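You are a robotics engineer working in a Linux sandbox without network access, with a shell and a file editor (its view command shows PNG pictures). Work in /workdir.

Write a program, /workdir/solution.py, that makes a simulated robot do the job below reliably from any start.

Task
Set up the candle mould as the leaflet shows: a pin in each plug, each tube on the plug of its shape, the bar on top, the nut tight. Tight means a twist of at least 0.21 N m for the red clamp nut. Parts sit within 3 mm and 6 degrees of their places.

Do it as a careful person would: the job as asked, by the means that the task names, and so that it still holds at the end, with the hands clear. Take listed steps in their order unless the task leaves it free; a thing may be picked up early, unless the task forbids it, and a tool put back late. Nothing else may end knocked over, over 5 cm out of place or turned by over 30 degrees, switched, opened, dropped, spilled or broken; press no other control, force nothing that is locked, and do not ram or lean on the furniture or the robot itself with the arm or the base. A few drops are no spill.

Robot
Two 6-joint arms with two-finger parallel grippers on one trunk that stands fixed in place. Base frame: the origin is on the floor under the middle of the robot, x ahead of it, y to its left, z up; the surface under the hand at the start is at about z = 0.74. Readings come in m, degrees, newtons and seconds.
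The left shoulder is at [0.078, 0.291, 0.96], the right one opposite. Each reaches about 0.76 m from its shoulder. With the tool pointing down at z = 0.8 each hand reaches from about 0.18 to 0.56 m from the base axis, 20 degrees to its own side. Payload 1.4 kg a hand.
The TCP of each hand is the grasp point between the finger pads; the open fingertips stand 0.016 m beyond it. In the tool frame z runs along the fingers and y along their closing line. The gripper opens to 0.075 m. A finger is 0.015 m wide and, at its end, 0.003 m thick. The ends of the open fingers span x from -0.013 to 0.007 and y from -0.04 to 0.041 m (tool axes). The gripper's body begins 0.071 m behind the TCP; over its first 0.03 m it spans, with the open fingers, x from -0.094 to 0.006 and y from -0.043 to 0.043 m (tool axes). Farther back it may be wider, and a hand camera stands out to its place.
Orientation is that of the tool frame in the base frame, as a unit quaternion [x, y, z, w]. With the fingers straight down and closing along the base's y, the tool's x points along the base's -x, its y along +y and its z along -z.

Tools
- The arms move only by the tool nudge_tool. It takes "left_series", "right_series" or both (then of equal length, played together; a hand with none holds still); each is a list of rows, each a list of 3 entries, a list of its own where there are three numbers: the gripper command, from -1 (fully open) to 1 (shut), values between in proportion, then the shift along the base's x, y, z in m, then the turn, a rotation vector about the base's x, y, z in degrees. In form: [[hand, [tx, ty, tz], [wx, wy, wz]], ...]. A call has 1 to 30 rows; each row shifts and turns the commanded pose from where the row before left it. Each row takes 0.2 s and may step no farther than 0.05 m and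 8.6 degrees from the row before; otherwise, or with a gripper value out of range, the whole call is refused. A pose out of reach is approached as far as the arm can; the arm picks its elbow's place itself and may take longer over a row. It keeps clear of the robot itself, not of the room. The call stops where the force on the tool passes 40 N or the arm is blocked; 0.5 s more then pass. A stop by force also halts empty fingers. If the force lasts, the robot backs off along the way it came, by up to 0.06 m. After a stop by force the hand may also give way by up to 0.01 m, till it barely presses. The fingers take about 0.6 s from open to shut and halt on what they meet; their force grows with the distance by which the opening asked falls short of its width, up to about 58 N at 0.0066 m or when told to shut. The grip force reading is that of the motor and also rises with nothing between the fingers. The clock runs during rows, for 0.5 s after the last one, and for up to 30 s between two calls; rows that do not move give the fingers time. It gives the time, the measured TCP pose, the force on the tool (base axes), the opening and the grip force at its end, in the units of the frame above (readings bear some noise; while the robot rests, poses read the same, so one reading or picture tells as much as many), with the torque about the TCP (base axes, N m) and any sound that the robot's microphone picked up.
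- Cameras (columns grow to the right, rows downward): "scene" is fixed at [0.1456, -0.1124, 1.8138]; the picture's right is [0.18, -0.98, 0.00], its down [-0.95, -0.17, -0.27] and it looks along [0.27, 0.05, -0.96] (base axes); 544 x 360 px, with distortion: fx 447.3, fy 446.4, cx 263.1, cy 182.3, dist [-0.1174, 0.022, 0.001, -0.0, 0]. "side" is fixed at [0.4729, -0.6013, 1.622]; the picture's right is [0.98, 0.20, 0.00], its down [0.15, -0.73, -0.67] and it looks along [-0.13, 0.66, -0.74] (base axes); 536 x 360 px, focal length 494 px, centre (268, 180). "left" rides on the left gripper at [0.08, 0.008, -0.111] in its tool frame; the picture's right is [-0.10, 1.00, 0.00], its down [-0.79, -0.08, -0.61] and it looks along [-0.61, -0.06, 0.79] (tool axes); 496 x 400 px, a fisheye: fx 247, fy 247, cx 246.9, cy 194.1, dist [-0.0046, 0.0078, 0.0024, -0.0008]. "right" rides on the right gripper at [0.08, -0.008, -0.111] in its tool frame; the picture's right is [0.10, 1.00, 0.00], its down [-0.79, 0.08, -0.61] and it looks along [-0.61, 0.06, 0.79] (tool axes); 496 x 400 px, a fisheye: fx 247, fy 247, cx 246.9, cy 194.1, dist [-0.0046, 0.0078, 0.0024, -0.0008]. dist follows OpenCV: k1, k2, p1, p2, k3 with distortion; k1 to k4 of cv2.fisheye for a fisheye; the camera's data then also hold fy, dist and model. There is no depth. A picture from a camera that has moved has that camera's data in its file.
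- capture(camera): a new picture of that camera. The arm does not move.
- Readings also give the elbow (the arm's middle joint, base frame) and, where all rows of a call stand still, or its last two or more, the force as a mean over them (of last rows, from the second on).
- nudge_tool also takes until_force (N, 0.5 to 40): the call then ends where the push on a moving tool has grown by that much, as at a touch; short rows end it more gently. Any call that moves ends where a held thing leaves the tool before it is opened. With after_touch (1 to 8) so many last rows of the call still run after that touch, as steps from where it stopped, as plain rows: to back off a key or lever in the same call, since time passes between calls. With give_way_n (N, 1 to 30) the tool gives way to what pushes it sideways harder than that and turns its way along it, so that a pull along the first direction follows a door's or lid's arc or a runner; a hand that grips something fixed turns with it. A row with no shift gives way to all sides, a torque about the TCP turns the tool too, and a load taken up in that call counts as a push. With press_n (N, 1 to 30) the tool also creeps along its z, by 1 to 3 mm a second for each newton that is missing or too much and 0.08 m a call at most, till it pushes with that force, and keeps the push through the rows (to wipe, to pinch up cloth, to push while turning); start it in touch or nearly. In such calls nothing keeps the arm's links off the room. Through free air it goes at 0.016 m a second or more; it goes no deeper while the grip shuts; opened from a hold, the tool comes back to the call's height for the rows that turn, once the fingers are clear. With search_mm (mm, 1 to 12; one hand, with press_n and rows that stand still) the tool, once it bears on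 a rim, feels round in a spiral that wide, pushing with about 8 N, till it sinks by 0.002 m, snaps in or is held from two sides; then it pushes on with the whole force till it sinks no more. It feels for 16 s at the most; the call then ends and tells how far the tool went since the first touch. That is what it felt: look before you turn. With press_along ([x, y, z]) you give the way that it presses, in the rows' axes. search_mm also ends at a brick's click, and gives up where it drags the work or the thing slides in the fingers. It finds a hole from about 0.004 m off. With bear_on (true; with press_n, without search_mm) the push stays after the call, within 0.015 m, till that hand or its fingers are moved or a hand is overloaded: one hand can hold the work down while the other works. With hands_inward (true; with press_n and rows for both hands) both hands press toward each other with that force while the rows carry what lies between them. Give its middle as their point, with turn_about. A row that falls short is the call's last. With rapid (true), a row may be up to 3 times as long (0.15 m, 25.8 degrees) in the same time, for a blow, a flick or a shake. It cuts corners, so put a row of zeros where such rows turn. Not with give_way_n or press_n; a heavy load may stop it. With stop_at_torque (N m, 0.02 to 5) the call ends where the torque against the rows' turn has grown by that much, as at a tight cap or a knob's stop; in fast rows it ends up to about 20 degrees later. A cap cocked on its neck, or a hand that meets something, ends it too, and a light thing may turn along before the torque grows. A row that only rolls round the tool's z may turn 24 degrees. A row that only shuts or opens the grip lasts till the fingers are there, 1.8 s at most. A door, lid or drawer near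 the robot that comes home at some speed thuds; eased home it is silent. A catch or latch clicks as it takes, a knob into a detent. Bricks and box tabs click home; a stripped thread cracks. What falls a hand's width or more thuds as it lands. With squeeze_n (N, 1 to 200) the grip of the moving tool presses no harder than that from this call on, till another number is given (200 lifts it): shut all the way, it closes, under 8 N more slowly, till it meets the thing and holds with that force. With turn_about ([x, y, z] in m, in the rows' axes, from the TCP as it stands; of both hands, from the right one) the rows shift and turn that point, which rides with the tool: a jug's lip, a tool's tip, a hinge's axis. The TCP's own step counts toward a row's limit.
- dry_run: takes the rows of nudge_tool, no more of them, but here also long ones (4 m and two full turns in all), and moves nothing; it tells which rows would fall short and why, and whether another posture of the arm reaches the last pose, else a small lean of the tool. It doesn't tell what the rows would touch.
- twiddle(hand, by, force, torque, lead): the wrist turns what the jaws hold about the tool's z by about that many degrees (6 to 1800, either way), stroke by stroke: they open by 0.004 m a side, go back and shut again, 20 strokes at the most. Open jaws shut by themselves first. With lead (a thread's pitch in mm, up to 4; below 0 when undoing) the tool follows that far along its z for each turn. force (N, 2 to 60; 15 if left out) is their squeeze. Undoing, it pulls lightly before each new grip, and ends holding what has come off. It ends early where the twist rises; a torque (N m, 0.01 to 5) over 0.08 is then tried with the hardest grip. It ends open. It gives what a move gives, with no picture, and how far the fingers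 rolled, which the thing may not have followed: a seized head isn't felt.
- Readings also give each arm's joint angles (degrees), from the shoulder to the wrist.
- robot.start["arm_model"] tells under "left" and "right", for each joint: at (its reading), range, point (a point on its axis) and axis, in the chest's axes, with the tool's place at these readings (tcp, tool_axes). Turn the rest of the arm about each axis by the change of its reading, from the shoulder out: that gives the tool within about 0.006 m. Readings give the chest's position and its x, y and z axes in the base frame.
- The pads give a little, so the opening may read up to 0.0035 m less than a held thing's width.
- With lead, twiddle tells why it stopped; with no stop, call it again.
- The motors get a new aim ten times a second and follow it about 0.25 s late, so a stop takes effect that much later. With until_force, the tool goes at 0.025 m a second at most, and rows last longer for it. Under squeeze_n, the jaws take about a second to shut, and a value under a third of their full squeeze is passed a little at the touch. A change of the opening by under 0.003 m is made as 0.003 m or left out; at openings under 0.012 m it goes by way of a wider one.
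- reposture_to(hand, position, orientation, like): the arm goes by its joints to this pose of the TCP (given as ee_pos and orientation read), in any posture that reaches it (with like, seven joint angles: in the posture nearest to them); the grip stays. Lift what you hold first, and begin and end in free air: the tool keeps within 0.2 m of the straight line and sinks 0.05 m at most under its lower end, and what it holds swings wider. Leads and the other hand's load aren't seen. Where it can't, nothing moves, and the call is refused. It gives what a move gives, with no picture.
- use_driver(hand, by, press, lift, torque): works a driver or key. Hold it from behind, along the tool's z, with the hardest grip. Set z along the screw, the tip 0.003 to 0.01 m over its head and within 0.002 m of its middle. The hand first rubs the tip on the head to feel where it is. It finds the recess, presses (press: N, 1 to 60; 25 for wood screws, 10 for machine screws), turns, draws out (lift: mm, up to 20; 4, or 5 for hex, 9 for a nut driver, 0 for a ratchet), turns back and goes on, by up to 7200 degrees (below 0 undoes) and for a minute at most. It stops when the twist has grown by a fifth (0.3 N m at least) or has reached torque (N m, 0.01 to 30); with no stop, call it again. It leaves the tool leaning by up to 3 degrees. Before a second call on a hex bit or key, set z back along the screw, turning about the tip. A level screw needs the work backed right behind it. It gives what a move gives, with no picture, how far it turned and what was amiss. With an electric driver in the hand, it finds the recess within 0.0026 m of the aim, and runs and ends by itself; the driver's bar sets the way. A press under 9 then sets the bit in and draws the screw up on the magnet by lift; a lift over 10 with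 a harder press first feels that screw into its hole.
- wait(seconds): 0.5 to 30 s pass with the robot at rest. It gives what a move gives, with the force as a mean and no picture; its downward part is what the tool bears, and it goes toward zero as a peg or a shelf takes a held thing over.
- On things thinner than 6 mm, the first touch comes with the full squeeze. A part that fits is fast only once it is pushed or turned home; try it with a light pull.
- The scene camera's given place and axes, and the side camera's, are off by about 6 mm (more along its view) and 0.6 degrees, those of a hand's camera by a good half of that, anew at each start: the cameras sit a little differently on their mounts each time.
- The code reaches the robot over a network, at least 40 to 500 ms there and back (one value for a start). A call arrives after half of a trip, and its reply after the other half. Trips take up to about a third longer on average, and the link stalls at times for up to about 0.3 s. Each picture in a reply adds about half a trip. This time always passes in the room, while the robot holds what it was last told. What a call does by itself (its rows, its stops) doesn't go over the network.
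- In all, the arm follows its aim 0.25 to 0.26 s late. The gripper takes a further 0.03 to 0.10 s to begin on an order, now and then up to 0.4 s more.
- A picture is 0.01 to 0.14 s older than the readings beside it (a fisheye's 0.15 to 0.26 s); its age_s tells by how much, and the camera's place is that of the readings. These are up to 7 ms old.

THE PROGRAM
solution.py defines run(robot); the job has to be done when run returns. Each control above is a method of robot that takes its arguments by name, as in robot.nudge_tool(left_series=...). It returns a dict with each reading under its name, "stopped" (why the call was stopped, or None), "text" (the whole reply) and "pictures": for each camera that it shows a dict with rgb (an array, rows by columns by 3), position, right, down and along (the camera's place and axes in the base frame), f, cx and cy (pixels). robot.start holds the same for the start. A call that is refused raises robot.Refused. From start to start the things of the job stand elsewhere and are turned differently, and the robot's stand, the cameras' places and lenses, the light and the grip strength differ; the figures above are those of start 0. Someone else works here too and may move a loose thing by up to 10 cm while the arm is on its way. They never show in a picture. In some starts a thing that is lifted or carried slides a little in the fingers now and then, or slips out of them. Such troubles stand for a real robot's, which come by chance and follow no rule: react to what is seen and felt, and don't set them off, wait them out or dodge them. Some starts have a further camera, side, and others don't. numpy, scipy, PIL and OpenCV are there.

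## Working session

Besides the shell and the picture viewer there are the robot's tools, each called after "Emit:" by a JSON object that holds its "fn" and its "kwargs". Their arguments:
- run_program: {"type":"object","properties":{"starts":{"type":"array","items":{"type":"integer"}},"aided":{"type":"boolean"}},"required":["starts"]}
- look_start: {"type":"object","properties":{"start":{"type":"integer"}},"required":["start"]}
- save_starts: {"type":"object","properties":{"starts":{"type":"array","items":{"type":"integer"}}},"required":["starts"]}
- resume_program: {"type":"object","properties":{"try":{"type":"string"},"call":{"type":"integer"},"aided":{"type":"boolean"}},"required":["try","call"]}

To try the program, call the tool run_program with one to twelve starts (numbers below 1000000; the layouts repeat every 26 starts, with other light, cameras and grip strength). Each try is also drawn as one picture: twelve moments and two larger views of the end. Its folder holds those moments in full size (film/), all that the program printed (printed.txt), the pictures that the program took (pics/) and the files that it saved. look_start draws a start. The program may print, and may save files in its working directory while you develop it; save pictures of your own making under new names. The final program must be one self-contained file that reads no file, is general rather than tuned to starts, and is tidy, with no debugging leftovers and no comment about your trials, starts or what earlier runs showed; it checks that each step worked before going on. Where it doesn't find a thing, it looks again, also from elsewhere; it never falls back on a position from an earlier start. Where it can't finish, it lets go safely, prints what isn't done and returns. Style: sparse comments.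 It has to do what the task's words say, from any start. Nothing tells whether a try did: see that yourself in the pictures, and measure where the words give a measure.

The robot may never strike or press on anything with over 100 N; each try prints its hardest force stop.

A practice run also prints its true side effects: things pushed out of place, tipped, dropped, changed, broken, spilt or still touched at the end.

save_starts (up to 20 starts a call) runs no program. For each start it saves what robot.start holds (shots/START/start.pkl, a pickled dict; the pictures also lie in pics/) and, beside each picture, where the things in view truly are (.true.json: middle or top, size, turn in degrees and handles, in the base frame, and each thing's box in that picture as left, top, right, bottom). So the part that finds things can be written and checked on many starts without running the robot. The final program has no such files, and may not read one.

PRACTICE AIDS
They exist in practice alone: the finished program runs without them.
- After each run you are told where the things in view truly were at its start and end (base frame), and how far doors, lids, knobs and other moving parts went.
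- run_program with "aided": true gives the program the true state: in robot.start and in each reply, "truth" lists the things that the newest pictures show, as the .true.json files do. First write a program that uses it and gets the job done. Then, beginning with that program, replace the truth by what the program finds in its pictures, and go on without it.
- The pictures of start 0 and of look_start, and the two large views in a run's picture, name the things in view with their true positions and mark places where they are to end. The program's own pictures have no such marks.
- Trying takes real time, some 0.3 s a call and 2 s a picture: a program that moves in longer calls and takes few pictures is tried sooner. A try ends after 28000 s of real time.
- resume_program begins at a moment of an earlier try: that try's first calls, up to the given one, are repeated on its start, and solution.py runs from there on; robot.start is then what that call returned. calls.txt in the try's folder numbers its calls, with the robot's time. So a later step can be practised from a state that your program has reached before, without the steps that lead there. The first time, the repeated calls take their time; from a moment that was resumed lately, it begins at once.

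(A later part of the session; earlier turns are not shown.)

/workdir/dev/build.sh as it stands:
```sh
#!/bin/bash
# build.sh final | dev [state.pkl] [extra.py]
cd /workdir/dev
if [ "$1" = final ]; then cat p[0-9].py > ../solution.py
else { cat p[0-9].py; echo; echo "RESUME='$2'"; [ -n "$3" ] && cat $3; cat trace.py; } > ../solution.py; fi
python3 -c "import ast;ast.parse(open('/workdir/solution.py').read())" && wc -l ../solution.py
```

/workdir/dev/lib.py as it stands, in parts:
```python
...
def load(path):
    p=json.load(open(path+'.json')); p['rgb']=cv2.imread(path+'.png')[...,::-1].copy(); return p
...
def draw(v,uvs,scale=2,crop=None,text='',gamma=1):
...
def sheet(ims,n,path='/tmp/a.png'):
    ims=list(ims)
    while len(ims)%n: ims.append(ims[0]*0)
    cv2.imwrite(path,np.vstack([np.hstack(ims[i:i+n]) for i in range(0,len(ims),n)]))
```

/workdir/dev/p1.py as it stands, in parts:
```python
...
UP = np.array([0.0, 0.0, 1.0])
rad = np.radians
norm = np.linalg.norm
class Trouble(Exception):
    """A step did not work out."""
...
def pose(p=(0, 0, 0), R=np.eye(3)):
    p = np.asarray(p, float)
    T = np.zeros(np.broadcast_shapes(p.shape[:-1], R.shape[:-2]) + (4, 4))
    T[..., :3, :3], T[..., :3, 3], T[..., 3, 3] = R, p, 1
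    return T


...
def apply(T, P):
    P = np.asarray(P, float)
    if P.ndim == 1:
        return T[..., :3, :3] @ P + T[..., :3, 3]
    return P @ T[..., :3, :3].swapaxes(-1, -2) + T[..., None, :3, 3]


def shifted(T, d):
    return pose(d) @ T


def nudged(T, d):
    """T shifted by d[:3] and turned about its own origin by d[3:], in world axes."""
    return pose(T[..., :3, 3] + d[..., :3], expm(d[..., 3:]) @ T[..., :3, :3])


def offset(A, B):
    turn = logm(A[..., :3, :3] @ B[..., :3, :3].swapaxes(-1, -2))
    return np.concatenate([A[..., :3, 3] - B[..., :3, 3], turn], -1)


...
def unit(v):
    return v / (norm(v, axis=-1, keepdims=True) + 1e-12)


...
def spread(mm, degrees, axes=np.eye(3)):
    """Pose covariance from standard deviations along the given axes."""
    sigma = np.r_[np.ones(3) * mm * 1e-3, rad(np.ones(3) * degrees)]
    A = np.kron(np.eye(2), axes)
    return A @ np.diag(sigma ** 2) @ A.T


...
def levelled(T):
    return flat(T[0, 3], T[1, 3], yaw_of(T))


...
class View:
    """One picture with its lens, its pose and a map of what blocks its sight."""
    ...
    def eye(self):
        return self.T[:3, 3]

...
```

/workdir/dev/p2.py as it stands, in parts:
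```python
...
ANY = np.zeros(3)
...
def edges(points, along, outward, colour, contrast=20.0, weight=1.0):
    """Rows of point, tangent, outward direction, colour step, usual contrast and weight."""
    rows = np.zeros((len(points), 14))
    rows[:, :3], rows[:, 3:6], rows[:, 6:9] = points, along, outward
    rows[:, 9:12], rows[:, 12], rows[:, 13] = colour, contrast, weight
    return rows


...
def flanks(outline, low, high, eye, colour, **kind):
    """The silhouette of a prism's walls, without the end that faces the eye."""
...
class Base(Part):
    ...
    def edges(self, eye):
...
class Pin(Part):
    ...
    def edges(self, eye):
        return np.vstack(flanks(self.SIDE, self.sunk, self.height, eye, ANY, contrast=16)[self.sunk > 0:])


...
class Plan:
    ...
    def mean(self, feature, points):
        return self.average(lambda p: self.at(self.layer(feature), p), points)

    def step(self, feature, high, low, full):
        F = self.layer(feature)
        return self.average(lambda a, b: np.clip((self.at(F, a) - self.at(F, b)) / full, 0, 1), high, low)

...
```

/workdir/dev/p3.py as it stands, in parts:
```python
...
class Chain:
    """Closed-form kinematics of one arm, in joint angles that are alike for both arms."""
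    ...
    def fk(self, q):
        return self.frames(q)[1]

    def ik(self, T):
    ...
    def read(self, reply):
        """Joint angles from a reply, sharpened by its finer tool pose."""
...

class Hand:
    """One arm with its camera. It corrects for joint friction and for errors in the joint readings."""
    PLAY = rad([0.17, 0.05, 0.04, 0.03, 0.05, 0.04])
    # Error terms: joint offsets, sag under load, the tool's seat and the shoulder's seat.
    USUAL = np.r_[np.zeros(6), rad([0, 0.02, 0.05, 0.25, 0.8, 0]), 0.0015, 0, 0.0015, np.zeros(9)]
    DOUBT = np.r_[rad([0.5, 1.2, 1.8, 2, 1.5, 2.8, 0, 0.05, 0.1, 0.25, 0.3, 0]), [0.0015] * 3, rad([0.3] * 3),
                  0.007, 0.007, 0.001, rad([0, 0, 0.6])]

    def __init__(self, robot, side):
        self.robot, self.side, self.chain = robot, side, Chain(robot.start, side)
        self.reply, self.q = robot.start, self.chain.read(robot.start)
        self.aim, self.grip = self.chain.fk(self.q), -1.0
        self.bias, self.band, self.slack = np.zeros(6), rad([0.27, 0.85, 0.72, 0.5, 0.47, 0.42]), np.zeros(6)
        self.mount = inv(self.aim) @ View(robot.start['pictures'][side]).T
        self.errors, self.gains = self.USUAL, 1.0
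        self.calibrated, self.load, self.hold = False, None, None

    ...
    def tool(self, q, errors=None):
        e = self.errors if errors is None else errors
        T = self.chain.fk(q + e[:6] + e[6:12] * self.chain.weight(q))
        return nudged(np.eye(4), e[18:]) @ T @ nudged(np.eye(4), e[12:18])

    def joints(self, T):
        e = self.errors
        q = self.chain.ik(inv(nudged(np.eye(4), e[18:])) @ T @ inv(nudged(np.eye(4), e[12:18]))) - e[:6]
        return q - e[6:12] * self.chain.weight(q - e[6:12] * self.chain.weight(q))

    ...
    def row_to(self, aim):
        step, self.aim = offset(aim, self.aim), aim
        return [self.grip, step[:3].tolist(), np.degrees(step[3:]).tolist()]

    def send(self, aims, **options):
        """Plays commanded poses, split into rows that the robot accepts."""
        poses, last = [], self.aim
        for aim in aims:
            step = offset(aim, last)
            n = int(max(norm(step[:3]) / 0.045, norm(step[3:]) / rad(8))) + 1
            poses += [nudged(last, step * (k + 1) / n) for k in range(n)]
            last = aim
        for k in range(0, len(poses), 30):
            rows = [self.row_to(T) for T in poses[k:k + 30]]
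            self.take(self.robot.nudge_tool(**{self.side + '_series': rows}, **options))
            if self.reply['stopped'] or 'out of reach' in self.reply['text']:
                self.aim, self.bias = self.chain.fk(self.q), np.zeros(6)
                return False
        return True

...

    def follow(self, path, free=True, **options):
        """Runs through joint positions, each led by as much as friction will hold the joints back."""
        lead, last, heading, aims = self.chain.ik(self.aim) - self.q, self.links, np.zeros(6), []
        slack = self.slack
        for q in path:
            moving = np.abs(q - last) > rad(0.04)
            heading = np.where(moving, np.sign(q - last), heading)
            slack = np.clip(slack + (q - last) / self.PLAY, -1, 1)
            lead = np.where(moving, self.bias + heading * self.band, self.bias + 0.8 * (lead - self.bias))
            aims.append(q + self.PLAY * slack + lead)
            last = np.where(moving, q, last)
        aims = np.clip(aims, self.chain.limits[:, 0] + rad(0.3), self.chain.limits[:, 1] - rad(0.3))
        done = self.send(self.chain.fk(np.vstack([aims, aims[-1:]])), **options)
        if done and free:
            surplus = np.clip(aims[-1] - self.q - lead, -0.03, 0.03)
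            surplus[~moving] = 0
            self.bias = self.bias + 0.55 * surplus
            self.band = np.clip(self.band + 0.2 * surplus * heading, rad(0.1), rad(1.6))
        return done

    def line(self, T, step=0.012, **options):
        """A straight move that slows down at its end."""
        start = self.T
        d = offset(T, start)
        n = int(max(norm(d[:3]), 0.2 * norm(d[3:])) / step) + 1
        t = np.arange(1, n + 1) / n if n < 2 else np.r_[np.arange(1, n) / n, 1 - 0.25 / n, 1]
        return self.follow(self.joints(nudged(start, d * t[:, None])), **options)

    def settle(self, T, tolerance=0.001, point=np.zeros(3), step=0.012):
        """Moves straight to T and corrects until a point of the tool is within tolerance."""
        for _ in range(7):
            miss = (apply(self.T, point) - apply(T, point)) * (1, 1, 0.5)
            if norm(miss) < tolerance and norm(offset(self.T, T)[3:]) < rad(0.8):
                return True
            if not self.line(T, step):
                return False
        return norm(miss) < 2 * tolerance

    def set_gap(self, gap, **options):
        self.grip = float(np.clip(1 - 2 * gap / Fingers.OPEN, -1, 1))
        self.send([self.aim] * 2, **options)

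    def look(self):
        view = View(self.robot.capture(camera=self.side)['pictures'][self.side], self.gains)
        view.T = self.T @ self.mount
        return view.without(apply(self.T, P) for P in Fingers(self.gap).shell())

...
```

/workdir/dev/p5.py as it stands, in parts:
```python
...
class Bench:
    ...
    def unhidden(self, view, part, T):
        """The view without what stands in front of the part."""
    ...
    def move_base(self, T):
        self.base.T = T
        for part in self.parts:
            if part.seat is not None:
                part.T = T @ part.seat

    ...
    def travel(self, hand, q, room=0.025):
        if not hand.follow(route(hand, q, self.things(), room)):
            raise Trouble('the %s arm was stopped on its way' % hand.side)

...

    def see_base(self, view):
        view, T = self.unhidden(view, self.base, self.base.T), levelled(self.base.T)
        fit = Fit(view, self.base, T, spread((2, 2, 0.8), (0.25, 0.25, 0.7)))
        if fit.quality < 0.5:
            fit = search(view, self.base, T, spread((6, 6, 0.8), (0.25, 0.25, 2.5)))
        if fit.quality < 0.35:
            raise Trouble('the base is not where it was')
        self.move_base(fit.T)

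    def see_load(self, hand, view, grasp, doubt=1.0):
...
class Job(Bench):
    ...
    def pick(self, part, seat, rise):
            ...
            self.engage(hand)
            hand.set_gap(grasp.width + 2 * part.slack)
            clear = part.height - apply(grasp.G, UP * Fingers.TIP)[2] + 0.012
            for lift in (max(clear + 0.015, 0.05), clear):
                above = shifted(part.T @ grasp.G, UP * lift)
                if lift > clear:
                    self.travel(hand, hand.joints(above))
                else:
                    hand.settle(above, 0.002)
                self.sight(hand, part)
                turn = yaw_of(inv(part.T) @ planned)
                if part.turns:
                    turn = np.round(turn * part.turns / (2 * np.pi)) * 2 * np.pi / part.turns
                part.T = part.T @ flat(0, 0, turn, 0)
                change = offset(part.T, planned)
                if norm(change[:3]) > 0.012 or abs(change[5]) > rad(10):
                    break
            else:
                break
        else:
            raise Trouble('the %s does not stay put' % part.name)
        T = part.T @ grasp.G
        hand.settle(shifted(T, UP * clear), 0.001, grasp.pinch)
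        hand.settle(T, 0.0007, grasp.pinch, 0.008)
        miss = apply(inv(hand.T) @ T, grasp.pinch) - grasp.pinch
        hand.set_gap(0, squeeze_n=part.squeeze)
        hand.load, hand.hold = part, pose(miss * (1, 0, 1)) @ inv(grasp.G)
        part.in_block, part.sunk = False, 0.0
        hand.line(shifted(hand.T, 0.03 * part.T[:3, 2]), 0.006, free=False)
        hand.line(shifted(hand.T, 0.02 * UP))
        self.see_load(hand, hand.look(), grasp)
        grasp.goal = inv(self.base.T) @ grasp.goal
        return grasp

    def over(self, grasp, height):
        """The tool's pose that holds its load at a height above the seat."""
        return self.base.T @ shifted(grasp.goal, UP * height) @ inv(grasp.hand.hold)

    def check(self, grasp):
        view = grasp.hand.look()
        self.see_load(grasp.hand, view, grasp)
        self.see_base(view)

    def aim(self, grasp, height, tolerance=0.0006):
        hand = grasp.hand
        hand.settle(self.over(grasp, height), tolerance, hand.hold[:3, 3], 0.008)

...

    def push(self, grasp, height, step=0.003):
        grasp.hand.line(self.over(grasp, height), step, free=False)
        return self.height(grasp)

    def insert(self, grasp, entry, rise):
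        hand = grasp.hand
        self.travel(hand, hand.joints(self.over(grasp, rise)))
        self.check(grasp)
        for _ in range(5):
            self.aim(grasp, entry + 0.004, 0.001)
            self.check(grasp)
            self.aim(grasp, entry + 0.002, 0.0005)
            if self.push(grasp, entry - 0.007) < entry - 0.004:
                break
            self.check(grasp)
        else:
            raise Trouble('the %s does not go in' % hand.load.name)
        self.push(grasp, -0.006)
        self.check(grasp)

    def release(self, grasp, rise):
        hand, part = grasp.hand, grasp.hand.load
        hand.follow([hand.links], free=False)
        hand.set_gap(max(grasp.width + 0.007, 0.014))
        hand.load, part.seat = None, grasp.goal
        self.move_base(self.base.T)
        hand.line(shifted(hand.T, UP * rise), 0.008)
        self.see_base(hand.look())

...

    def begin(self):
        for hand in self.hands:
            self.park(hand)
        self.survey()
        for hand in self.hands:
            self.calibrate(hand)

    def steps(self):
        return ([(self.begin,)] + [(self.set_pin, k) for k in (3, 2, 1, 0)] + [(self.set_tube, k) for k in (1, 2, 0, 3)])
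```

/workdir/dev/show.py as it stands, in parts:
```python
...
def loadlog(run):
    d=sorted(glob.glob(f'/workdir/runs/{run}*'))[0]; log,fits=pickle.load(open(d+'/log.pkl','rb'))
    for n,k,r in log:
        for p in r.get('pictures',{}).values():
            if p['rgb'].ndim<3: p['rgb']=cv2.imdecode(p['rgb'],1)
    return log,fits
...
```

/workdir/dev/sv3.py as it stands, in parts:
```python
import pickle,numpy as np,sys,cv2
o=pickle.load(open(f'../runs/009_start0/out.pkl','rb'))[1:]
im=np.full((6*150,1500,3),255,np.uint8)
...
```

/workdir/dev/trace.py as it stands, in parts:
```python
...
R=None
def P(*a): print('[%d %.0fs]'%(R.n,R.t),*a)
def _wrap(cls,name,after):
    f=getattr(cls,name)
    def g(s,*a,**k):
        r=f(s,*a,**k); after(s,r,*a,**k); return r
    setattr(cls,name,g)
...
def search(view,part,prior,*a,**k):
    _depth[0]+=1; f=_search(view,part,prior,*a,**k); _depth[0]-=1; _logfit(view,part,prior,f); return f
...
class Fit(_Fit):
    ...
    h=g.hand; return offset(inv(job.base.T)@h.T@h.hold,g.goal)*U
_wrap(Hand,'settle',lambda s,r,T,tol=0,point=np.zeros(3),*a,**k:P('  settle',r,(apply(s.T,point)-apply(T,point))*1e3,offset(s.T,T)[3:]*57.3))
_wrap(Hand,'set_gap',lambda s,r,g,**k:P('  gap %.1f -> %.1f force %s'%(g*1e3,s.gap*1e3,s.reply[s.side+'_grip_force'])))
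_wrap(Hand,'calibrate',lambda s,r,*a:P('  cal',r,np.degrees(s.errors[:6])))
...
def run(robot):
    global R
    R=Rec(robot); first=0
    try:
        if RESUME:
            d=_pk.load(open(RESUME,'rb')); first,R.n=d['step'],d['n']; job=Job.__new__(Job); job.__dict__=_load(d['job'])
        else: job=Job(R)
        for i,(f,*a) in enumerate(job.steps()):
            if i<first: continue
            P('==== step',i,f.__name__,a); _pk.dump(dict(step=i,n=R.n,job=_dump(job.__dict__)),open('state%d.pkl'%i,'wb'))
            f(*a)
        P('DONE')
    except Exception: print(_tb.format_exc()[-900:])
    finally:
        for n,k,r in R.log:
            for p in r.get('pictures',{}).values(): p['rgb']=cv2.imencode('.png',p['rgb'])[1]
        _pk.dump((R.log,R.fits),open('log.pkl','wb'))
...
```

View /tmp/a.png

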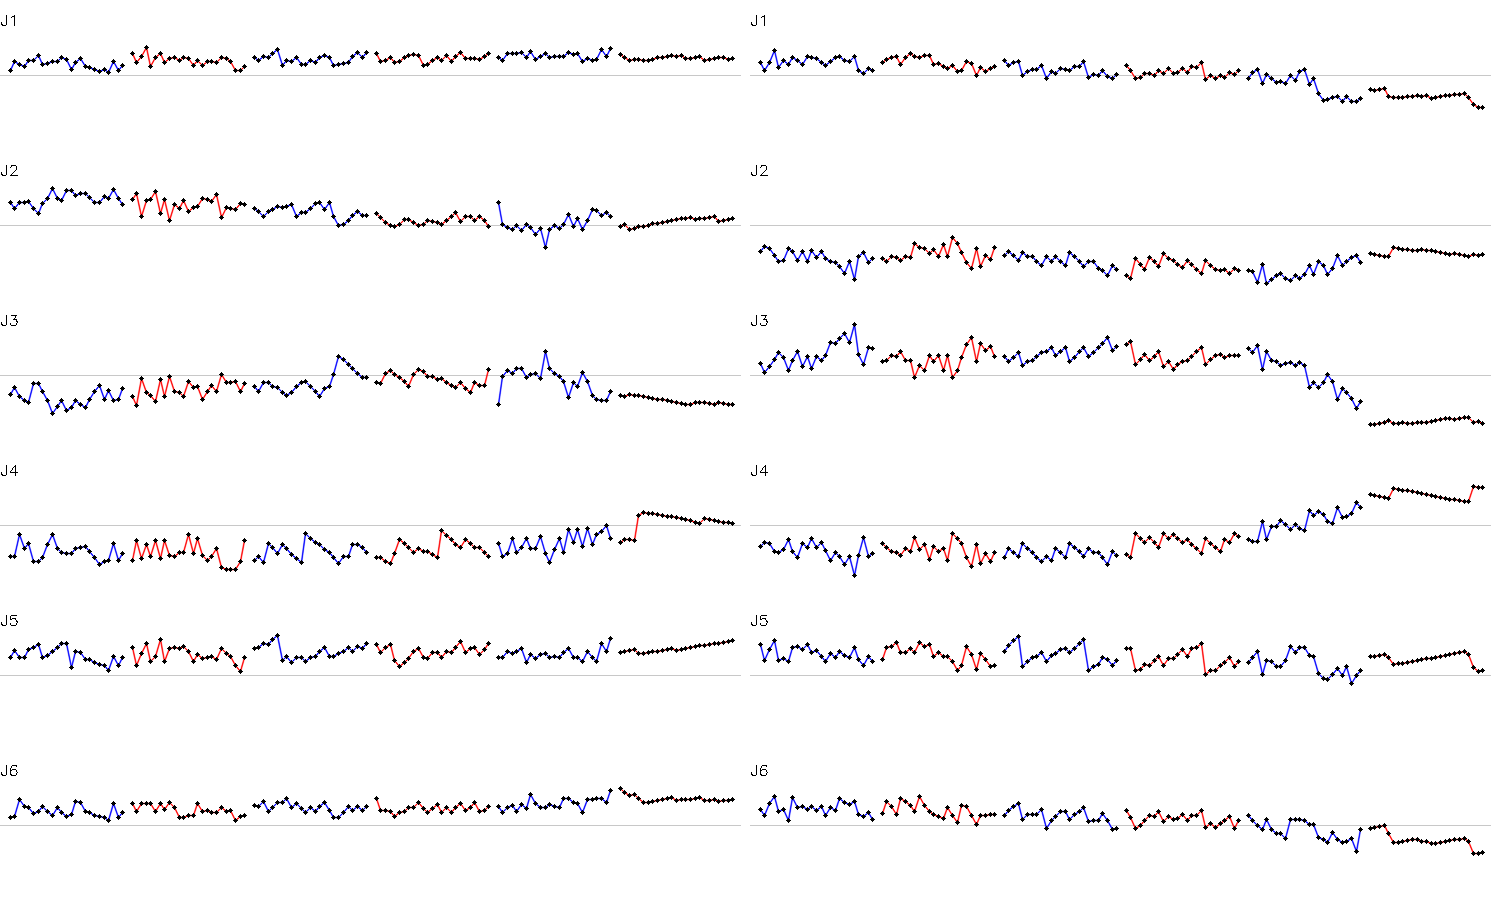

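```bash
cd /workdir/dev; cat > sv4.py <<'E'
from lib import *
o=pickle.load(open(f'../runs/009_start0/out.pkl','rb')); st=pickle.load(open('../shots/0/start.pkl','rb'))
np.set_printoptions(precision=2)
for a,side in enumerate(('left','right')):
  ch=Chain(st,side)
  for dp,dr in((9,9),(4,9),(3,9),(4,2),(4,1),(9,2),(9,1),(5,9)):
    mine=ch.fk(ch.read(st)); real=mine.copy(); L=[]
    for tag,t,C,Q,F in o:
        for c in C[a]:
            T=ch.fk(c); d=offset(T,mine); mine=T
            real=nudged(real,np.r_[d[:3].round(dp),rad(np.degrees(d[3:]).round(dr))])
        if tag=='s': L.append(np.degrees(ch.ik(real)-Q[a]))
    L=np.array(L); print(side,dp,dr,L.std(0))
  L=np.array([offset(ch.fk(C[a][-1]),ch.fk(Q[a]))*np.repeat([1e3,57.3],3) for tag,t,C,Q,F in o if tag=='s'])
  print(L.reshape(6,24,6).mean(1)); print(L.reshape(6,24,6).std(1)); print(L[96:120].T)
E
python3 sv4.py
```

```text
left 9 9 [0.1  0.25 0.27 0.31 0.15 0.14]
left 4 9 [0.09 0.16 0.21 0.19 0.15 0.12]
left 3 9 [1.42 1.43 1.86 0.57 0.6  1.3 ]
left 4 2 [0.09 0.15 0.19 0.2  0.14 0.1 ]
left 4 1 [0.39 0.55 0.74 0.77 0.99 1.86]
left 9 2 [0.11 0.23 0.26 0.33 0.15 0.12]
left 9 1 [0.42 0.5  0.88 0.97 0.99 1.81]
left 5 9 [0.1  0.24 0.27 0.31 0.15 0.14]
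[[ 4.82  0.98 -0.21 -0.22 -0.58 -0.21]
 [ 4.1   1.39 -0.44 -0.22 -0.53 -0.16]
 [ 3.26  0.98 -0.43 -0.35 -0.44 -0.19]
 [ 2.66  1.11  0.46 -0.33 -0.56 -0.15]
 [ 1.91  2.06  0.96 -0.17 -0.55 -0.19]
 [ 1.58  0.92  2.37 -0.36 -0.41 -0.37]]
[[0.63 0.39 0.5  0.17 0.15 0.1 ]
 [0.89 0.38 0.52 0.15 0.23 0.09]
 [0.95 0.43 0.62 0.14 0.2  0.09]
 [0.7  0.41 0.36 0.11 0.15 0.08]
 [0.76 0.44 0.51 0.11 0.15 0.12]
 [0.69 0.29 0.21 0.08 0.18 0.05]]
[[ 3.08  2.28  1.03  2.1   1.45  1.36  2.    1.72  1.16  0.2   2.76  2.02  1.18  2.85  2.19  1.97  1.25  1.51  0.83  3.44  2.79  2.35  1.91  2.29]
 [ 1.1   1.66  1.9   1.67  1.82  1.98  2.6   1.55  1.72  2.01  2.02  2.03  2.    1.99  2.44  2.58  2.7   1.7   1.58  2.1   2.39  2.84  2.23  2.92]
 [ 0.63  0.28  0.68 -0.09  0.46  0.55  0.8   1.55  1.18  1.09  0.76  0.46  1.13  1.49  1.31  1.66  0.62  1.06  0.4   0.81  1.26  2.14  1.48  1.43]
 [-0.26 -0.34 -0.29 -0.37 -0.37 -0.1  -0.14 -0.11 -0.25 -0.24 -0.11 -0.16 -0.14 -0.13 -0.23 -0.06 -0.11 -0.07 -0.17  0.01  0.09 -0.25 -0.15 -0.24]
 [-0.73 -0.6  -0.39 -0.51 -0.51 -0.37 -0.61 -0.72 -0.45 -0.66 -0.83 -0.55 -0.48 -0.82 -0.44 -0.67 -0.28 -0.58 -0.23 -0.62 -0.53 -0.63 -0.41 -0.65]
 [-0.05 -0.08 -0.09  0.   -0.15 -0.06 -0.27 -0.24 -0.12 -0.08 -0.19 -0.12 -0.12 -0.34 -0.27 -0.17 -0.13 -0.09 -0.39 -0.36 -0.32 -0.29 -0.27 -0.48]]
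right 9 9 [0.31 0.2  0.58 0.5  0.2  0.3 ]
right 4 9 [0.11 0.14 0.18 0.16 0.18 0.14]
right 3 9 [3.84 1.68 2.86 1.45 1.51 3.53]
right 4 2 [0.11 0.14 0.18 0.15 0.18 0.14]
right 4 1 [0.42 0.49 0.63 0.65 0.99 1.89]
right 9 2 [0.31 0.19 0.6  0.52 0.2  0.32]
right 9 1 [0.55 0.59 1.22 1.15 1.06 2.16]
right 5 9 [0.3  0.2  0.57 0.49 0.2  0.29]
[[-0.17  0.58  2.27 -0.19 -0.9  -0.24]
 [ 0.27  0.49  2.25 -0.21 -0.89 -0.21]
 [-0.03 -0.58  2.53 -0.33 -0.96 -0.24]
 [-0.89 -0.6   3.42 -0.24 -0.91 -0.18]
 [-1.6  -2.4   5.63 -0.19 -0.94 -0.22]
 [-0.3  -4.13  8.11 -0.43 -0.97 -0.27]]
[[0.51 0.54 0.42 0.13 0.13 0.1 ]
 [0.42 0.49 0.45 0.18 0.15 0.13]
 [0.4  0.34 0.31 0.16 0.12 0.1 ]
 [0.35 0.27 0.43 0.14 0.15 0.09]
 [0.71 1.05 0.95 0.18 0.11 0.13]
 [0.29 0.47 0.3  0.08 0.11 0.08]]
[[-1.39 -2.25 -1.87 -2.09 -2.54 -2.34 -2.54 -2.44 -2.18 -2.23 -2.18 -1.74 -1.59 -1.89 -1.47 -1.56 -1.71 -0.91 -0.67 -0.79 -0.53 -0.25 -0.41 -0.71]
 [-0.81 -0.87 -1.3  -0.9  -1.44 -1.8  -1.68 -2.37 -1.95 -2.23 -1.37 -1.15 -2.64 -1.91 -2.87 -3.56 -3.5  -3.18 -3.56 -3.86 -3.8  -3.17 -3.94 -3.66]
 [ 3.53  4.22  4.23  4.83  5.16  4.77  4.93  5.34  5.5   5.14  5.37  5.19  6.21  6.77  5.68  5.66  5.94  6.15  6.39  6.43  6.42  6.61  7.33  7.37]
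 [-0.34 -0.48 -0.03 -0.23 -0.28 -0.2  -0.22 -0.35 -0.47 -0.35 -0.43 -0.43 -0.3  -0.27 -0.07  0.02  0.05  0.06 -0.15 -0.04 -0.19  0.18 -0.12  0.03]
 [-0.91 -1.02 -0.69 -1.1  -0.92 -0.86 -0.79 -0.93 -1.07 -0.92 -1.05 -1.05 -0.89 -1.06 -0.76 -0.81 -0.98 -1.07 -0.83 -0.99 -0.98 -0.94 -0.87 -1.01]
 [-0.17 -0.05 -0.12 -0.22 -0.1  -0.06 -0.03 -0.03 -0.36 -0.43 -0.29 -0.22 -0.4  -0.27 -0.17 -0.24 -0.17 -0.35 -0.26 -0.23 -0.25 -0.22 -0.06 -0.5 ]]
```

```bash
cd /workdir/dev; cat > sv5.py <<'E'
from lib import *
o=pickle.load(open(f'../runs/009_start0/out.pkl','rb')); st=pickle.load(open('../shots/0/start.pkl','rb'))
np.set_printoptions(precision=2)
im=np.full((6*150,1500,3),255,np.uint8)
for a,side in enumerate(('left','right')):
    ch=Chain(st,side); mine=ch.fk(ch.read(st)); real=mine.copy(); L=[];X=[]
    for tag,t,C,Q,F in o:
        for c in C[a]:
            T=ch.fk(c); d=offset(T,mine); mine=T
            real=nudged(real,np.r_[d[:3].round(4),rad(np.degrees(d[3:]).round(2))])
        if tag=='s': L.append(np.degrees(ch.ik(real)-Q[a])); X.append(offset(real,ch.fk(Q[a]))*np.repeat([1e3,57.3],3))
    L=np.array(L).reshape(6,24,6); X=np.array(X).reshape(6,24,6)
    print(side); print(np.c_[L.mean(1),L.std(1)]); print(np.c_[X.mean(1),X.std(1)])
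    for b in ([0,1,4],[2,3]):
        Z=L[b]-L[b].mean(1,keepdims=True); print(np.corrcoef(Z.reshape(-1,6).T)); print('auto',(Z[:,1:]*Z[:,:-1]).mean((0,1))/Z.var((0,1)))
    for j in range(6):
      y0=j*150+75; cv2.line(im,(a*750,y0),(a*750+740,y0),(200,200,200)); cv2.putText(im,'J%d'%(j+1),(a*750,y0-50),0,.5,(0,0,0))
      for b in range(6):
        pts=np.array([(a*750+10+b*122+i*4.7,y0-60*l) for i,l in enumerate(L[b,:,j])]).astype(np.int32)
        cv2.polylines(im,[pts],False,[(255,0,0),(0,0,255)][b%2],1,cv2.LINE_AA)
        for p in pts: cv2.circle(im,tuple(map(int,p)),2,(0,0,0),-1)
cv2.imwrite('/tmp/a.png',im)
E
python3 sv5.py
```

```text
left
[[ 0.23  0.59 -0.57 -0.56  0.42  0.3   0.1   0.14  0.2   0.17  0.17  0.13]
 [ 0.27  0.47 -0.42 -0.55  0.43  0.3   0.11  0.16  0.17  0.22  0.16  0.12]
 [ 0.29  0.4  -0.34 -0.48  0.52  0.35  0.09  0.12  0.21  0.17  0.15  0.11]
 [ 0.25  0.34 -0.39 -0.46  0.49  0.3   0.07  0.11  0.17  0.19  0.13  0.08]
 [ 0.25  0.4  -0.32 -0.53  0.4   0.32  0.07  0.12  0.16  0.18  0.12  0.1 ]
 [ 0.2   0.43 -0.44 -0.36  0.49  0.37  0.04  0.12  0.11  0.17  0.09  0.06]]
[[ 4.88  0.93 -0.02 -0.21 -0.58 -0.21  0.65  0.37  0.49  0.17  0.15  0.1 ]
 [ 4.17  1.15 -0.05 -0.22 -0.54 -0.17  0.89  0.39  0.52  0.15  0.23  0.09]
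 [ 3.62  0.59 -0.22 -0.35 -0.42 -0.22  0.84  0.44  0.69  0.14  0.21  0.08]
 [ 3.61  0.42  0.37 -0.34 -0.52 -0.2   0.73  0.42  0.33  0.1   0.16  0.08]
 [ 3.69  1.04 -0.2  -0.2  -0.5  -0.21  0.71  0.4   0.53  0.11  0.16  0.09]
 [ 3.5   0.08  0.02 -0.33 -0.37 -0.31  0.74  0.22  0.22  0.07  0.18  0.06]]
[[ 1.   -0.17  0.05  0.21  0.87  0.49]
 [-0.17  1.   -0.84  0.38 -0.27 -0.04]
 [ 0.05 -0.84  1.   -0.5   0.1  -0.02]
 [ 0.21  0.38 -0.5   1.    0.1   0.18]
 [ 0.87 -0.27  0.1   0.1   1.    0.38]
 [ 0.49 -0.04 -0.02  0.18  0.38  1.  ]]
auto [0.2  0.02 0.15 0.06 0.21 0.14]
[[ 1.    0.14 -0.2   0.05  0.62  0.54]
 [ 0.14  1.   -0.83  0.47 -0.02  0.17]
 [-0.2  -0.83  1.   -0.43  0.07 -0.39]
 [ 0.05  0.47 -0.43  1.   -0.24 -0.03]
 [ 0.62 -0.02  0.07 -0.24  1.    0.31]
 [ 0.54  0.17 -0.39 -0.03  0.31  1.  ]]
auto [0.25 0.64 0.77 0.45 0.46 0.37]
right
[[ 0.3  -0.78  0.53 -0.59  0.45  0.4   0.12  0.17  0.25  0.18  0.14  0.14]
 [ 0.35 -0.72  0.44 -0.55  0.49  0.42  0.12  0.17  0.2   0.17  0.17  0.15]
 [ 0.29 -0.79  0.5  -0.6   0.55  0.4   0.1   0.1   0.13  0.13  0.2   0.14]
 [ 0.33 -0.69  0.41 -0.53  0.48  0.42  0.1   0.12  0.13  0.14  0.19  0.11]
 [ 0.3  -0.72  0.51 -0.59  0.5   0.37  0.15  0.12  0.18  0.16  0.22  0.17]
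 [ 0.35 -0.8   0.55 -0.63  0.62  0.38  0.09  0.06  0.07  0.11  0.12  0.12]]
[[-0.36  0.71  2.16 -0.16 -0.89 -0.25  0.52  0.5   0.37  0.13  0.13  0.1 ]
 [-0.22  0.92  2.24 -0.21 -0.87 -0.23  0.43  0.45  0.41  0.18  0.15  0.13]
 [-0.19  0.41  2.33 -0.35 -0.9  -0.28  0.2   0.29  0.32  0.16  0.12  0.1 ]
 [-0.05  0.89  2.21 -0.28 -0.83 -0.24  0.38  0.32  0.38  0.15  0.14  0.09]
 [-0.24  0.59  1.97 -0.23 -0.85 -0.24  0.24  0.48  0.44  0.18  0.11  0.12]
 [-0.17  0.59  2.18 -0.44 -0.9  -0.22  0.28  0.34  0.36  0.08  0.11  0.07]]
[[ 1.   -0.34  0.22 -0.26  0.85  0.68]
 [-0.34  1.   -0.9   0.81 -0.33 -0.36]
 [ 0.22 -0.9   1.   -0.91  0.18  0.27]
 [-0.26  0.81 -0.91  1.   -0.27 -0.28]
 [ 0.85 -0.33  0.18 -0.27  1.    0.67]
 [ 0.68 -0.36  0.27 -0.28  0.67  1.  ]]
auto [0.41 0.09 0.3  0.09 0.44 0.24]
[[ 1.   -0.18  0.2  -0.25  0.89  0.85]
 [-0.18  1.   -0.85  0.78 -0.27 -0.23]
 [ 0.2  -0.85  1.   -0.83  0.28  0.17]
 [-0.25  0.78 -0.83  1.   -0.28 -0.21]
 [ 0.89 -0.27  0.28 -0.28  1.    0.8 ]
 [ 0.85 -0.23  0.17 -0.21  0.8   1.  ]]
auto [0.24 0.   0.17 0.15 0.4  0.24]
```

```bash
cd /workdir/dev
cat > z1.py <<'E'
from show import *
log,fits=loadlog('007'); ims=[]
for raw in (1,0):
  for c in (91,93,96,120,122,127):
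    v=View(list(log[c][2]['pictures'].values())[0]); uv=[u for n,name,u,t in fits if n==c and name=='pin'][0]
    top=uv[uv[:,1].argmin()]
    ims.append(draw(v,[] if raw else [(uv,(0,255,0))],6,(top[0],top[1]+10,40,60),str(c),.7))
sheet(ims,6)
E
python3 z1.py
```

```text
(no output)
```

View /tmp/a.png

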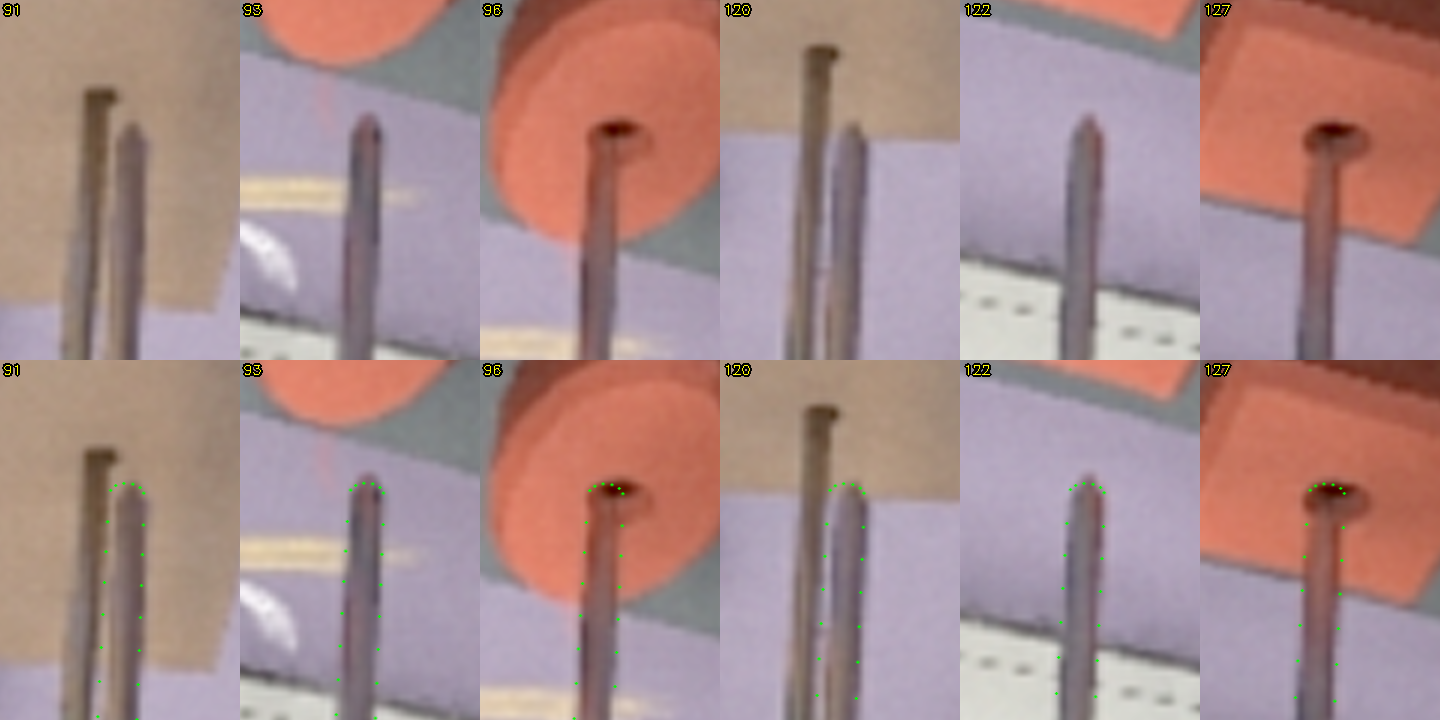

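```bash
cd /workdir/dev; python3 - <<'E'
import re
s=open('p3.py').read()
s=s.replace('''class Hand:
    """One arm''','''class Friction:
    """How far a command has to lead each joint: a bias, plus or minus a band. Both are learnt on the way."""

    def __init__(self):
        self.state = rad(np.c_[np.zeros(6), [0.25, 0.72, 0.52, 0.5, 0.4, 0.36]])
        self.cov = np.tile(np.diag(rad([0.25, 0.08]) ** 2), (6, 1, 1))

    def lead(self, heading):
        return self.state[:, 0] + heading * self.state[:, 1]

    def forget(self, degrees):
        self.cov = self.cov + np.diag(rad([degrees, 0.2 * degrees]) ** 2)

    def learn(self, heading, lead):
        H = np.c_[np.ones(6), heading] * np.abs(heading)[:, None]
        PH = np.einsum('jab,jb->ja', self.cov, H)
        gain = PH / ((PH * H).sum(1, keepdims=True) + rad(0.2) ** 2)
        self.state = self.state + gain * np.clip(lead - self.lead(heading), -0.02, 0.02)[:, None]
        self.state[:, 1] = np.clip(self.state[:, 1], rad(0.1), rad(1.5))
        self.cov = self.cov - gain[:, :, None] * PH[:, None]


class Hand:
    """One arm''')
s=s.replace('''        self.bias, self.band, self.slack = np.zeros(6), rad([0.27, 0.85, 0.72, 0.5, 0.47, 0.42]), np.zeros(6)
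''','''        self.friction, self.slack = Friction(), np.zeros(6)
''')
s=s.replace('''        step, self.aim = offset(aim, self.aim), aim
        return [self.grip, step[:3].tolist(), np.degrees(step[3:]).tolist()]
''','''        step = offset(aim, self.aim)
        shift, turn = step[:3].round(4), np.degrees(step[3:]).round(2)
        self.aim = nudged(self.aim, np.r_[shift, rad(turn)])
        return [self.grip, shift.tolist(), turn.tolist()]
''')
s=s.replace("self.aim, self.bias = self.chain.fk(self.q), np.zeros(6)","self.aim = self.chain.fk(self.q)")
a=s.index("    def follow("); b=s.index("    def set_gap(")
s=s[:a]+'''    def follow(self, path, free=True, **options):
        """Runs through joint positions, each led by as much as friction will hold the joints back."""
        start = last = self.links
        lead, slack, aims = self.chain.ik(self.aim) - self.q, self.slack, []
        for q in path:
            heading = np.sign(q - last) * (np.abs(q - last) > rad(0.02))
            slack = np.clip(slack + (q - last) / self.PLAY, -1, 1)
            lead = self.friction.lead(heading) + 0.6 * (heading == 0) * (lead - self.friction.lead(0))
            aims.append(q + self.PLAY * slack + lead)
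            last = np.where(heading, q, last)
        aims = np.clip(aims, self.chain.limits[:, 0] + rad(0.3), self.chain.limits[:, 1] - rad(0.3))
        done = self.send(self.chain.fk(np.vstack([aims, aims[-1:]])), **options)
        self.friction.forget(min(0.04 + 0.5 * norm(last - start), 0.35))
        if done and free:
            self.friction.learn(heading, self.chain.ik(self.aim) - self.q)
        return done

    def fewest_moves(self, q, point):
        """q, with those joints left alone whose correction would add more scatter than it removes."""
        T = self.tool(q) @ pose(point)
        J = offset(self.tool(q + 1e-6 * np.eye(6)) @ pose(point), T).T / 1e-6 * self.WEIGHTS[:, None]
        wanted, subsets = J @ (q - self.links), (np.arange(64)[:, None] >> np.arange(6)) & 1
        moves = np.linalg.pinv(J * subsets[:, None], 1e-6) @ wanted * subsets
        cost = ((moves @ J.T - wanted) ** 2).sum(1) + subsets @ (self.SCATTER * norm(J, axis=0)) ** 2
        return self.links + moves[cost.argmin()]

    def line(self, T, step=0.012, point=np.zeros(3), **options):
        """A straight move that slows down at its end."""
        start = self.T
        d = offset(T, start)
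        n = int(max(norm(d[:3]), 0.2 * norm(d[3:])) / step) + 1
        t = np.r_[np.arange(1, n) / n, 1 - 0.4 / n, 1 - 0.12 / n, 1][:, None]
        path, end = self.joints(nudged(start, d * t)), self.fewest_moves(self.joints(T), point)
        path = np.where((end == self.links) & (np.ptp(path, axis=0) < rad(0.6)), end, path + t * (end - path[-1]))
        return self.follow(path, **options)

    def settle(self, T, tolerance=0.001, point=np.zeros(3), step=0.012):
        """Moves straight to T and corrects while that is likely to bring a point of the tool nearer."""
        for _ in range(4):
            miss = offset(self.T @ pose(point), T @ pose(point)) * self.WEIGHTS
            if norm(miss) < tolerance or (self.fewest_moves(self.joints(T), point) == self.links).all():
                break
            if not self.line(T, step, point):
                return False
        return True

'''+s[b:]
s=s.replace('''    # Error terms''','''    SCATTER = rad([0.07, 0.08, 0.09, 0.1, 0.11, 0.1])
    WEIGHTS = np.array([1, 1, 0.5, 0.05, 0.05, 0.07])
    # Error terms''')
open('p3.py','w').write(s)

s=open('p2.py').read()
s=s.replace('''        return np.vstack(flanks(self.SIDE, self.sunk, self.height, eye, ANY, contrast=16)[self.sunk > 0:])
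''','''        rows = flanks(self.SIDE, self.sunk + 0.002, self.height - 0.002, eye, ANY, contrast=16)[-2:]
        across = unit(np.cross(UP, eye))
        for z, out in ((0.0006, -UP), (self.height - 0.0006, UP))[self.sunk > 0:]:
            rows.append(edges([z * UP], across, out, ANY, contrast=12, weight=2))
            rows += [edges([z * UP - 0.0015 * out + 0.0013 * k * across], 0.4 * k * across - out, k * across + out, ANY, 14)
                     for k in (-1, 1)]
        return np.vstack(rows)
''')
open('p2.py','w').write(s)
E
cat > z2.py <<'E'
from show import *
import trace as _t
log,fits=loadlog('007')
E
sed -n 1,5p /dev/null; grep -n "bias\|band" p*.py trace.py | head
```

```text
p3.py:120:    """How far a command has to lead each joint: a bias, plus or minus a band. Both are learnt on the way."""
```

```bash
cd /workdir/dev; python3 - <<'E'
s=open('p3.py').read()
s=s.replace('''        lead, slack, aims = self.chain.ik(self.aim) - self.q, self.slack, []
        for q in path:
            heading = np.sign(q - last) * (np.abs(q - last) > rad(0.02))
''','''        lead, slack, heading, aims = self.chain.ik(self.aim) - self.q, self.slack, np.zeros(6), []
        for q in path:
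            moving = np.abs(q - last) > rad(0.02)
            heading = np.where(moving, np.sign(q - last), heading)
''').replace("last = np.where(heading, q, last)","last = np.where(moving, q, last)")
open('p3.py','w').write(s)
s=open('p5.py').read()
s=s.replace('''    def see_base(self, view):
        view, T = self.unhidden(view, self.base, self.base.T), levelled(self.base.T)
        fit = Fit(view, self.base, T, spread((2, 2, 0.8), (0.25, 0.25, 0.7)))
        if fit.quality < 0.5:
            fit = search(view, self.base, T, spread((6, 6, 0.8), (0.25, 0.25, 2.5)))
        if fit.quality < 0.35:
            raise Trouble('the base is not where it was')
        self.move_base(fit.T)
''','''    def see_base(self, view):
        view, T = self.unhidden(view, self.base, self.base.T), levelled(self.base.T)
        fit = Fit(view, self.base, T, spread((2, 2, 0.8), (0.25, 0.25, 0.7)))
        if fit.quality < 0.5:
            fit = search(view, self.base, T, spread((6, 6, 0.8), (0.25, 0.25, 2.5)))
        if fit.quality > 0.35:
            self.move_base(fit.T)
''')
s=s.replace('''    def push(self, grasp, height, step=0.003):
        grasp.hand.line(self.over(grasp, height), step, free=False)
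''','''    def push(self, grasp, height, step=0.003):
        grasp.hand.line(self.over(grasp, height), step, grasp.hand.hold[:3, 3], free=False)
''')
a=s.index("    def insert("); b=s.index("    def release(")
s=s[:a]+'''    def insert(self, grasp, entry, rise, final=-0.006):
        hand = grasp.hand
        self.travel(hand, hand.joints(self.over(grasp, rise)))
        self.check(grasp)
        for _ in range(5):
            self.aim(grasp, entry + 0.01, 0.003)
            self.check(grasp)
            self.aim(grasp, entry + 0.003, 0.0012)
            if self.push(grasp, entry - 0.007) < entry - 0.004:
                break
            self.check(grasp)
        else:
            raise Trouble('the %s does not go in' % hand.load.name)
        self.push(grasp, final)
        hand.look()

'''+s[b:]
s=s.replace('''    def begin(self):''','''    def set_bar(self):
        grasp = self.pick(self.bar, pose((0, 0, Base.PLATE + 0.07)), 0.045)
        self.base.post_foot = Base.PLATE + 0.07
        self.insert(grasp, 0.022, 0.045)
        self.release(grasp, 0.05)

    def set_nut(self):
        self.grasp = grasp = self.pick(self.nut, pose((0, 0, Base.PLATE + 0.08)), 0.04)
        hand = grasp.hand
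        self.travel(hand, hand.joints(self.over(grasp, 0.04)))
        self.check(grasp)
        self.aim(grasp, 0.022, 0.003)
        self.check(grasp)
        self.aim(grasp, 0.015, 0.001)
        self.check(grasp)

    def finish(self):
        pass

    def begin(self):''')
s=s.replace('''[(self.set_tube, k) for k in (1, 2, 0, 3)])''','''[(self.set_tube, k) for k in (1, 2, 0, 3)]
                + [(self.set_bar,), (self.set_nut,), (self.finish,)])''')
s=s.replace("hand.settle(T, 0.0007, grasp.pinch, 0.008)","hand.settle(T, 0.0012, grasp.pinch, 0.008)").replace("hand.settle(shifted(T, UP * clear), 0.001, grasp.pinch)","hand.settle(shifted(T, UP * clear), 0.002, grasp.pinch)").replace("hand.settle(above, 0.002)","hand.settle(above, 0.004)")
s=s.replace("        part.in_block, part.sunk = False, 0.0\n","        part.in_block, part.sunk = False, 0.0\n        hand.friction.forget(0.2)\n")
open('p5.py','w').write(s)
s=open('trace.py').read()
s=s.replace("_wrap(Hand,'set_gap'","_wrap(Hand,'line',lambda s,r,T,step=0,point=np.zeros(3),*a,**k:P('   line',r,offset(s.T@pose(point),T@pose(point))*U))\n_wrap(Hand,'set_gap'")
s=s.replace("_wrap(Hand,'settle',lambda s,r,T,tol=0,point=np.zeros(3),*a,**k:P('  settle',r,(apply(s.T,point)-apply(T,point))*1e3,offset(s.T,T)[3:]*57.3))","_wrap(Hand,'settle',lambda s,r,T,tol=0,point=np.zeros(3),*a,**k:P('  settled',tol))")
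s=s.replace("    except Exception: print(_tb.format_exc()[-900:])","    except Exception: print(_tb.format_exc()[-500:])")
# keep the tool's echo short: detailed prints go to a file
s=s.replace("def P(*a): print('[%d %.0fs]'%(R.n,R.t),*a)","_F=open('trace.txt','w')\ndef P(*a):\n    print('[%d %.0fs]'%(R.n,R.t),*a,file=_F,flush=True)\n    if str(a[0]).startswith(('DONE','STOP','!')): print('[%d %.0fs]'%(R.n,R.t),*a)")
open('trace.py','w').write(s)
E
./build.sh dev
```

```text
1473 ../solution.py
```

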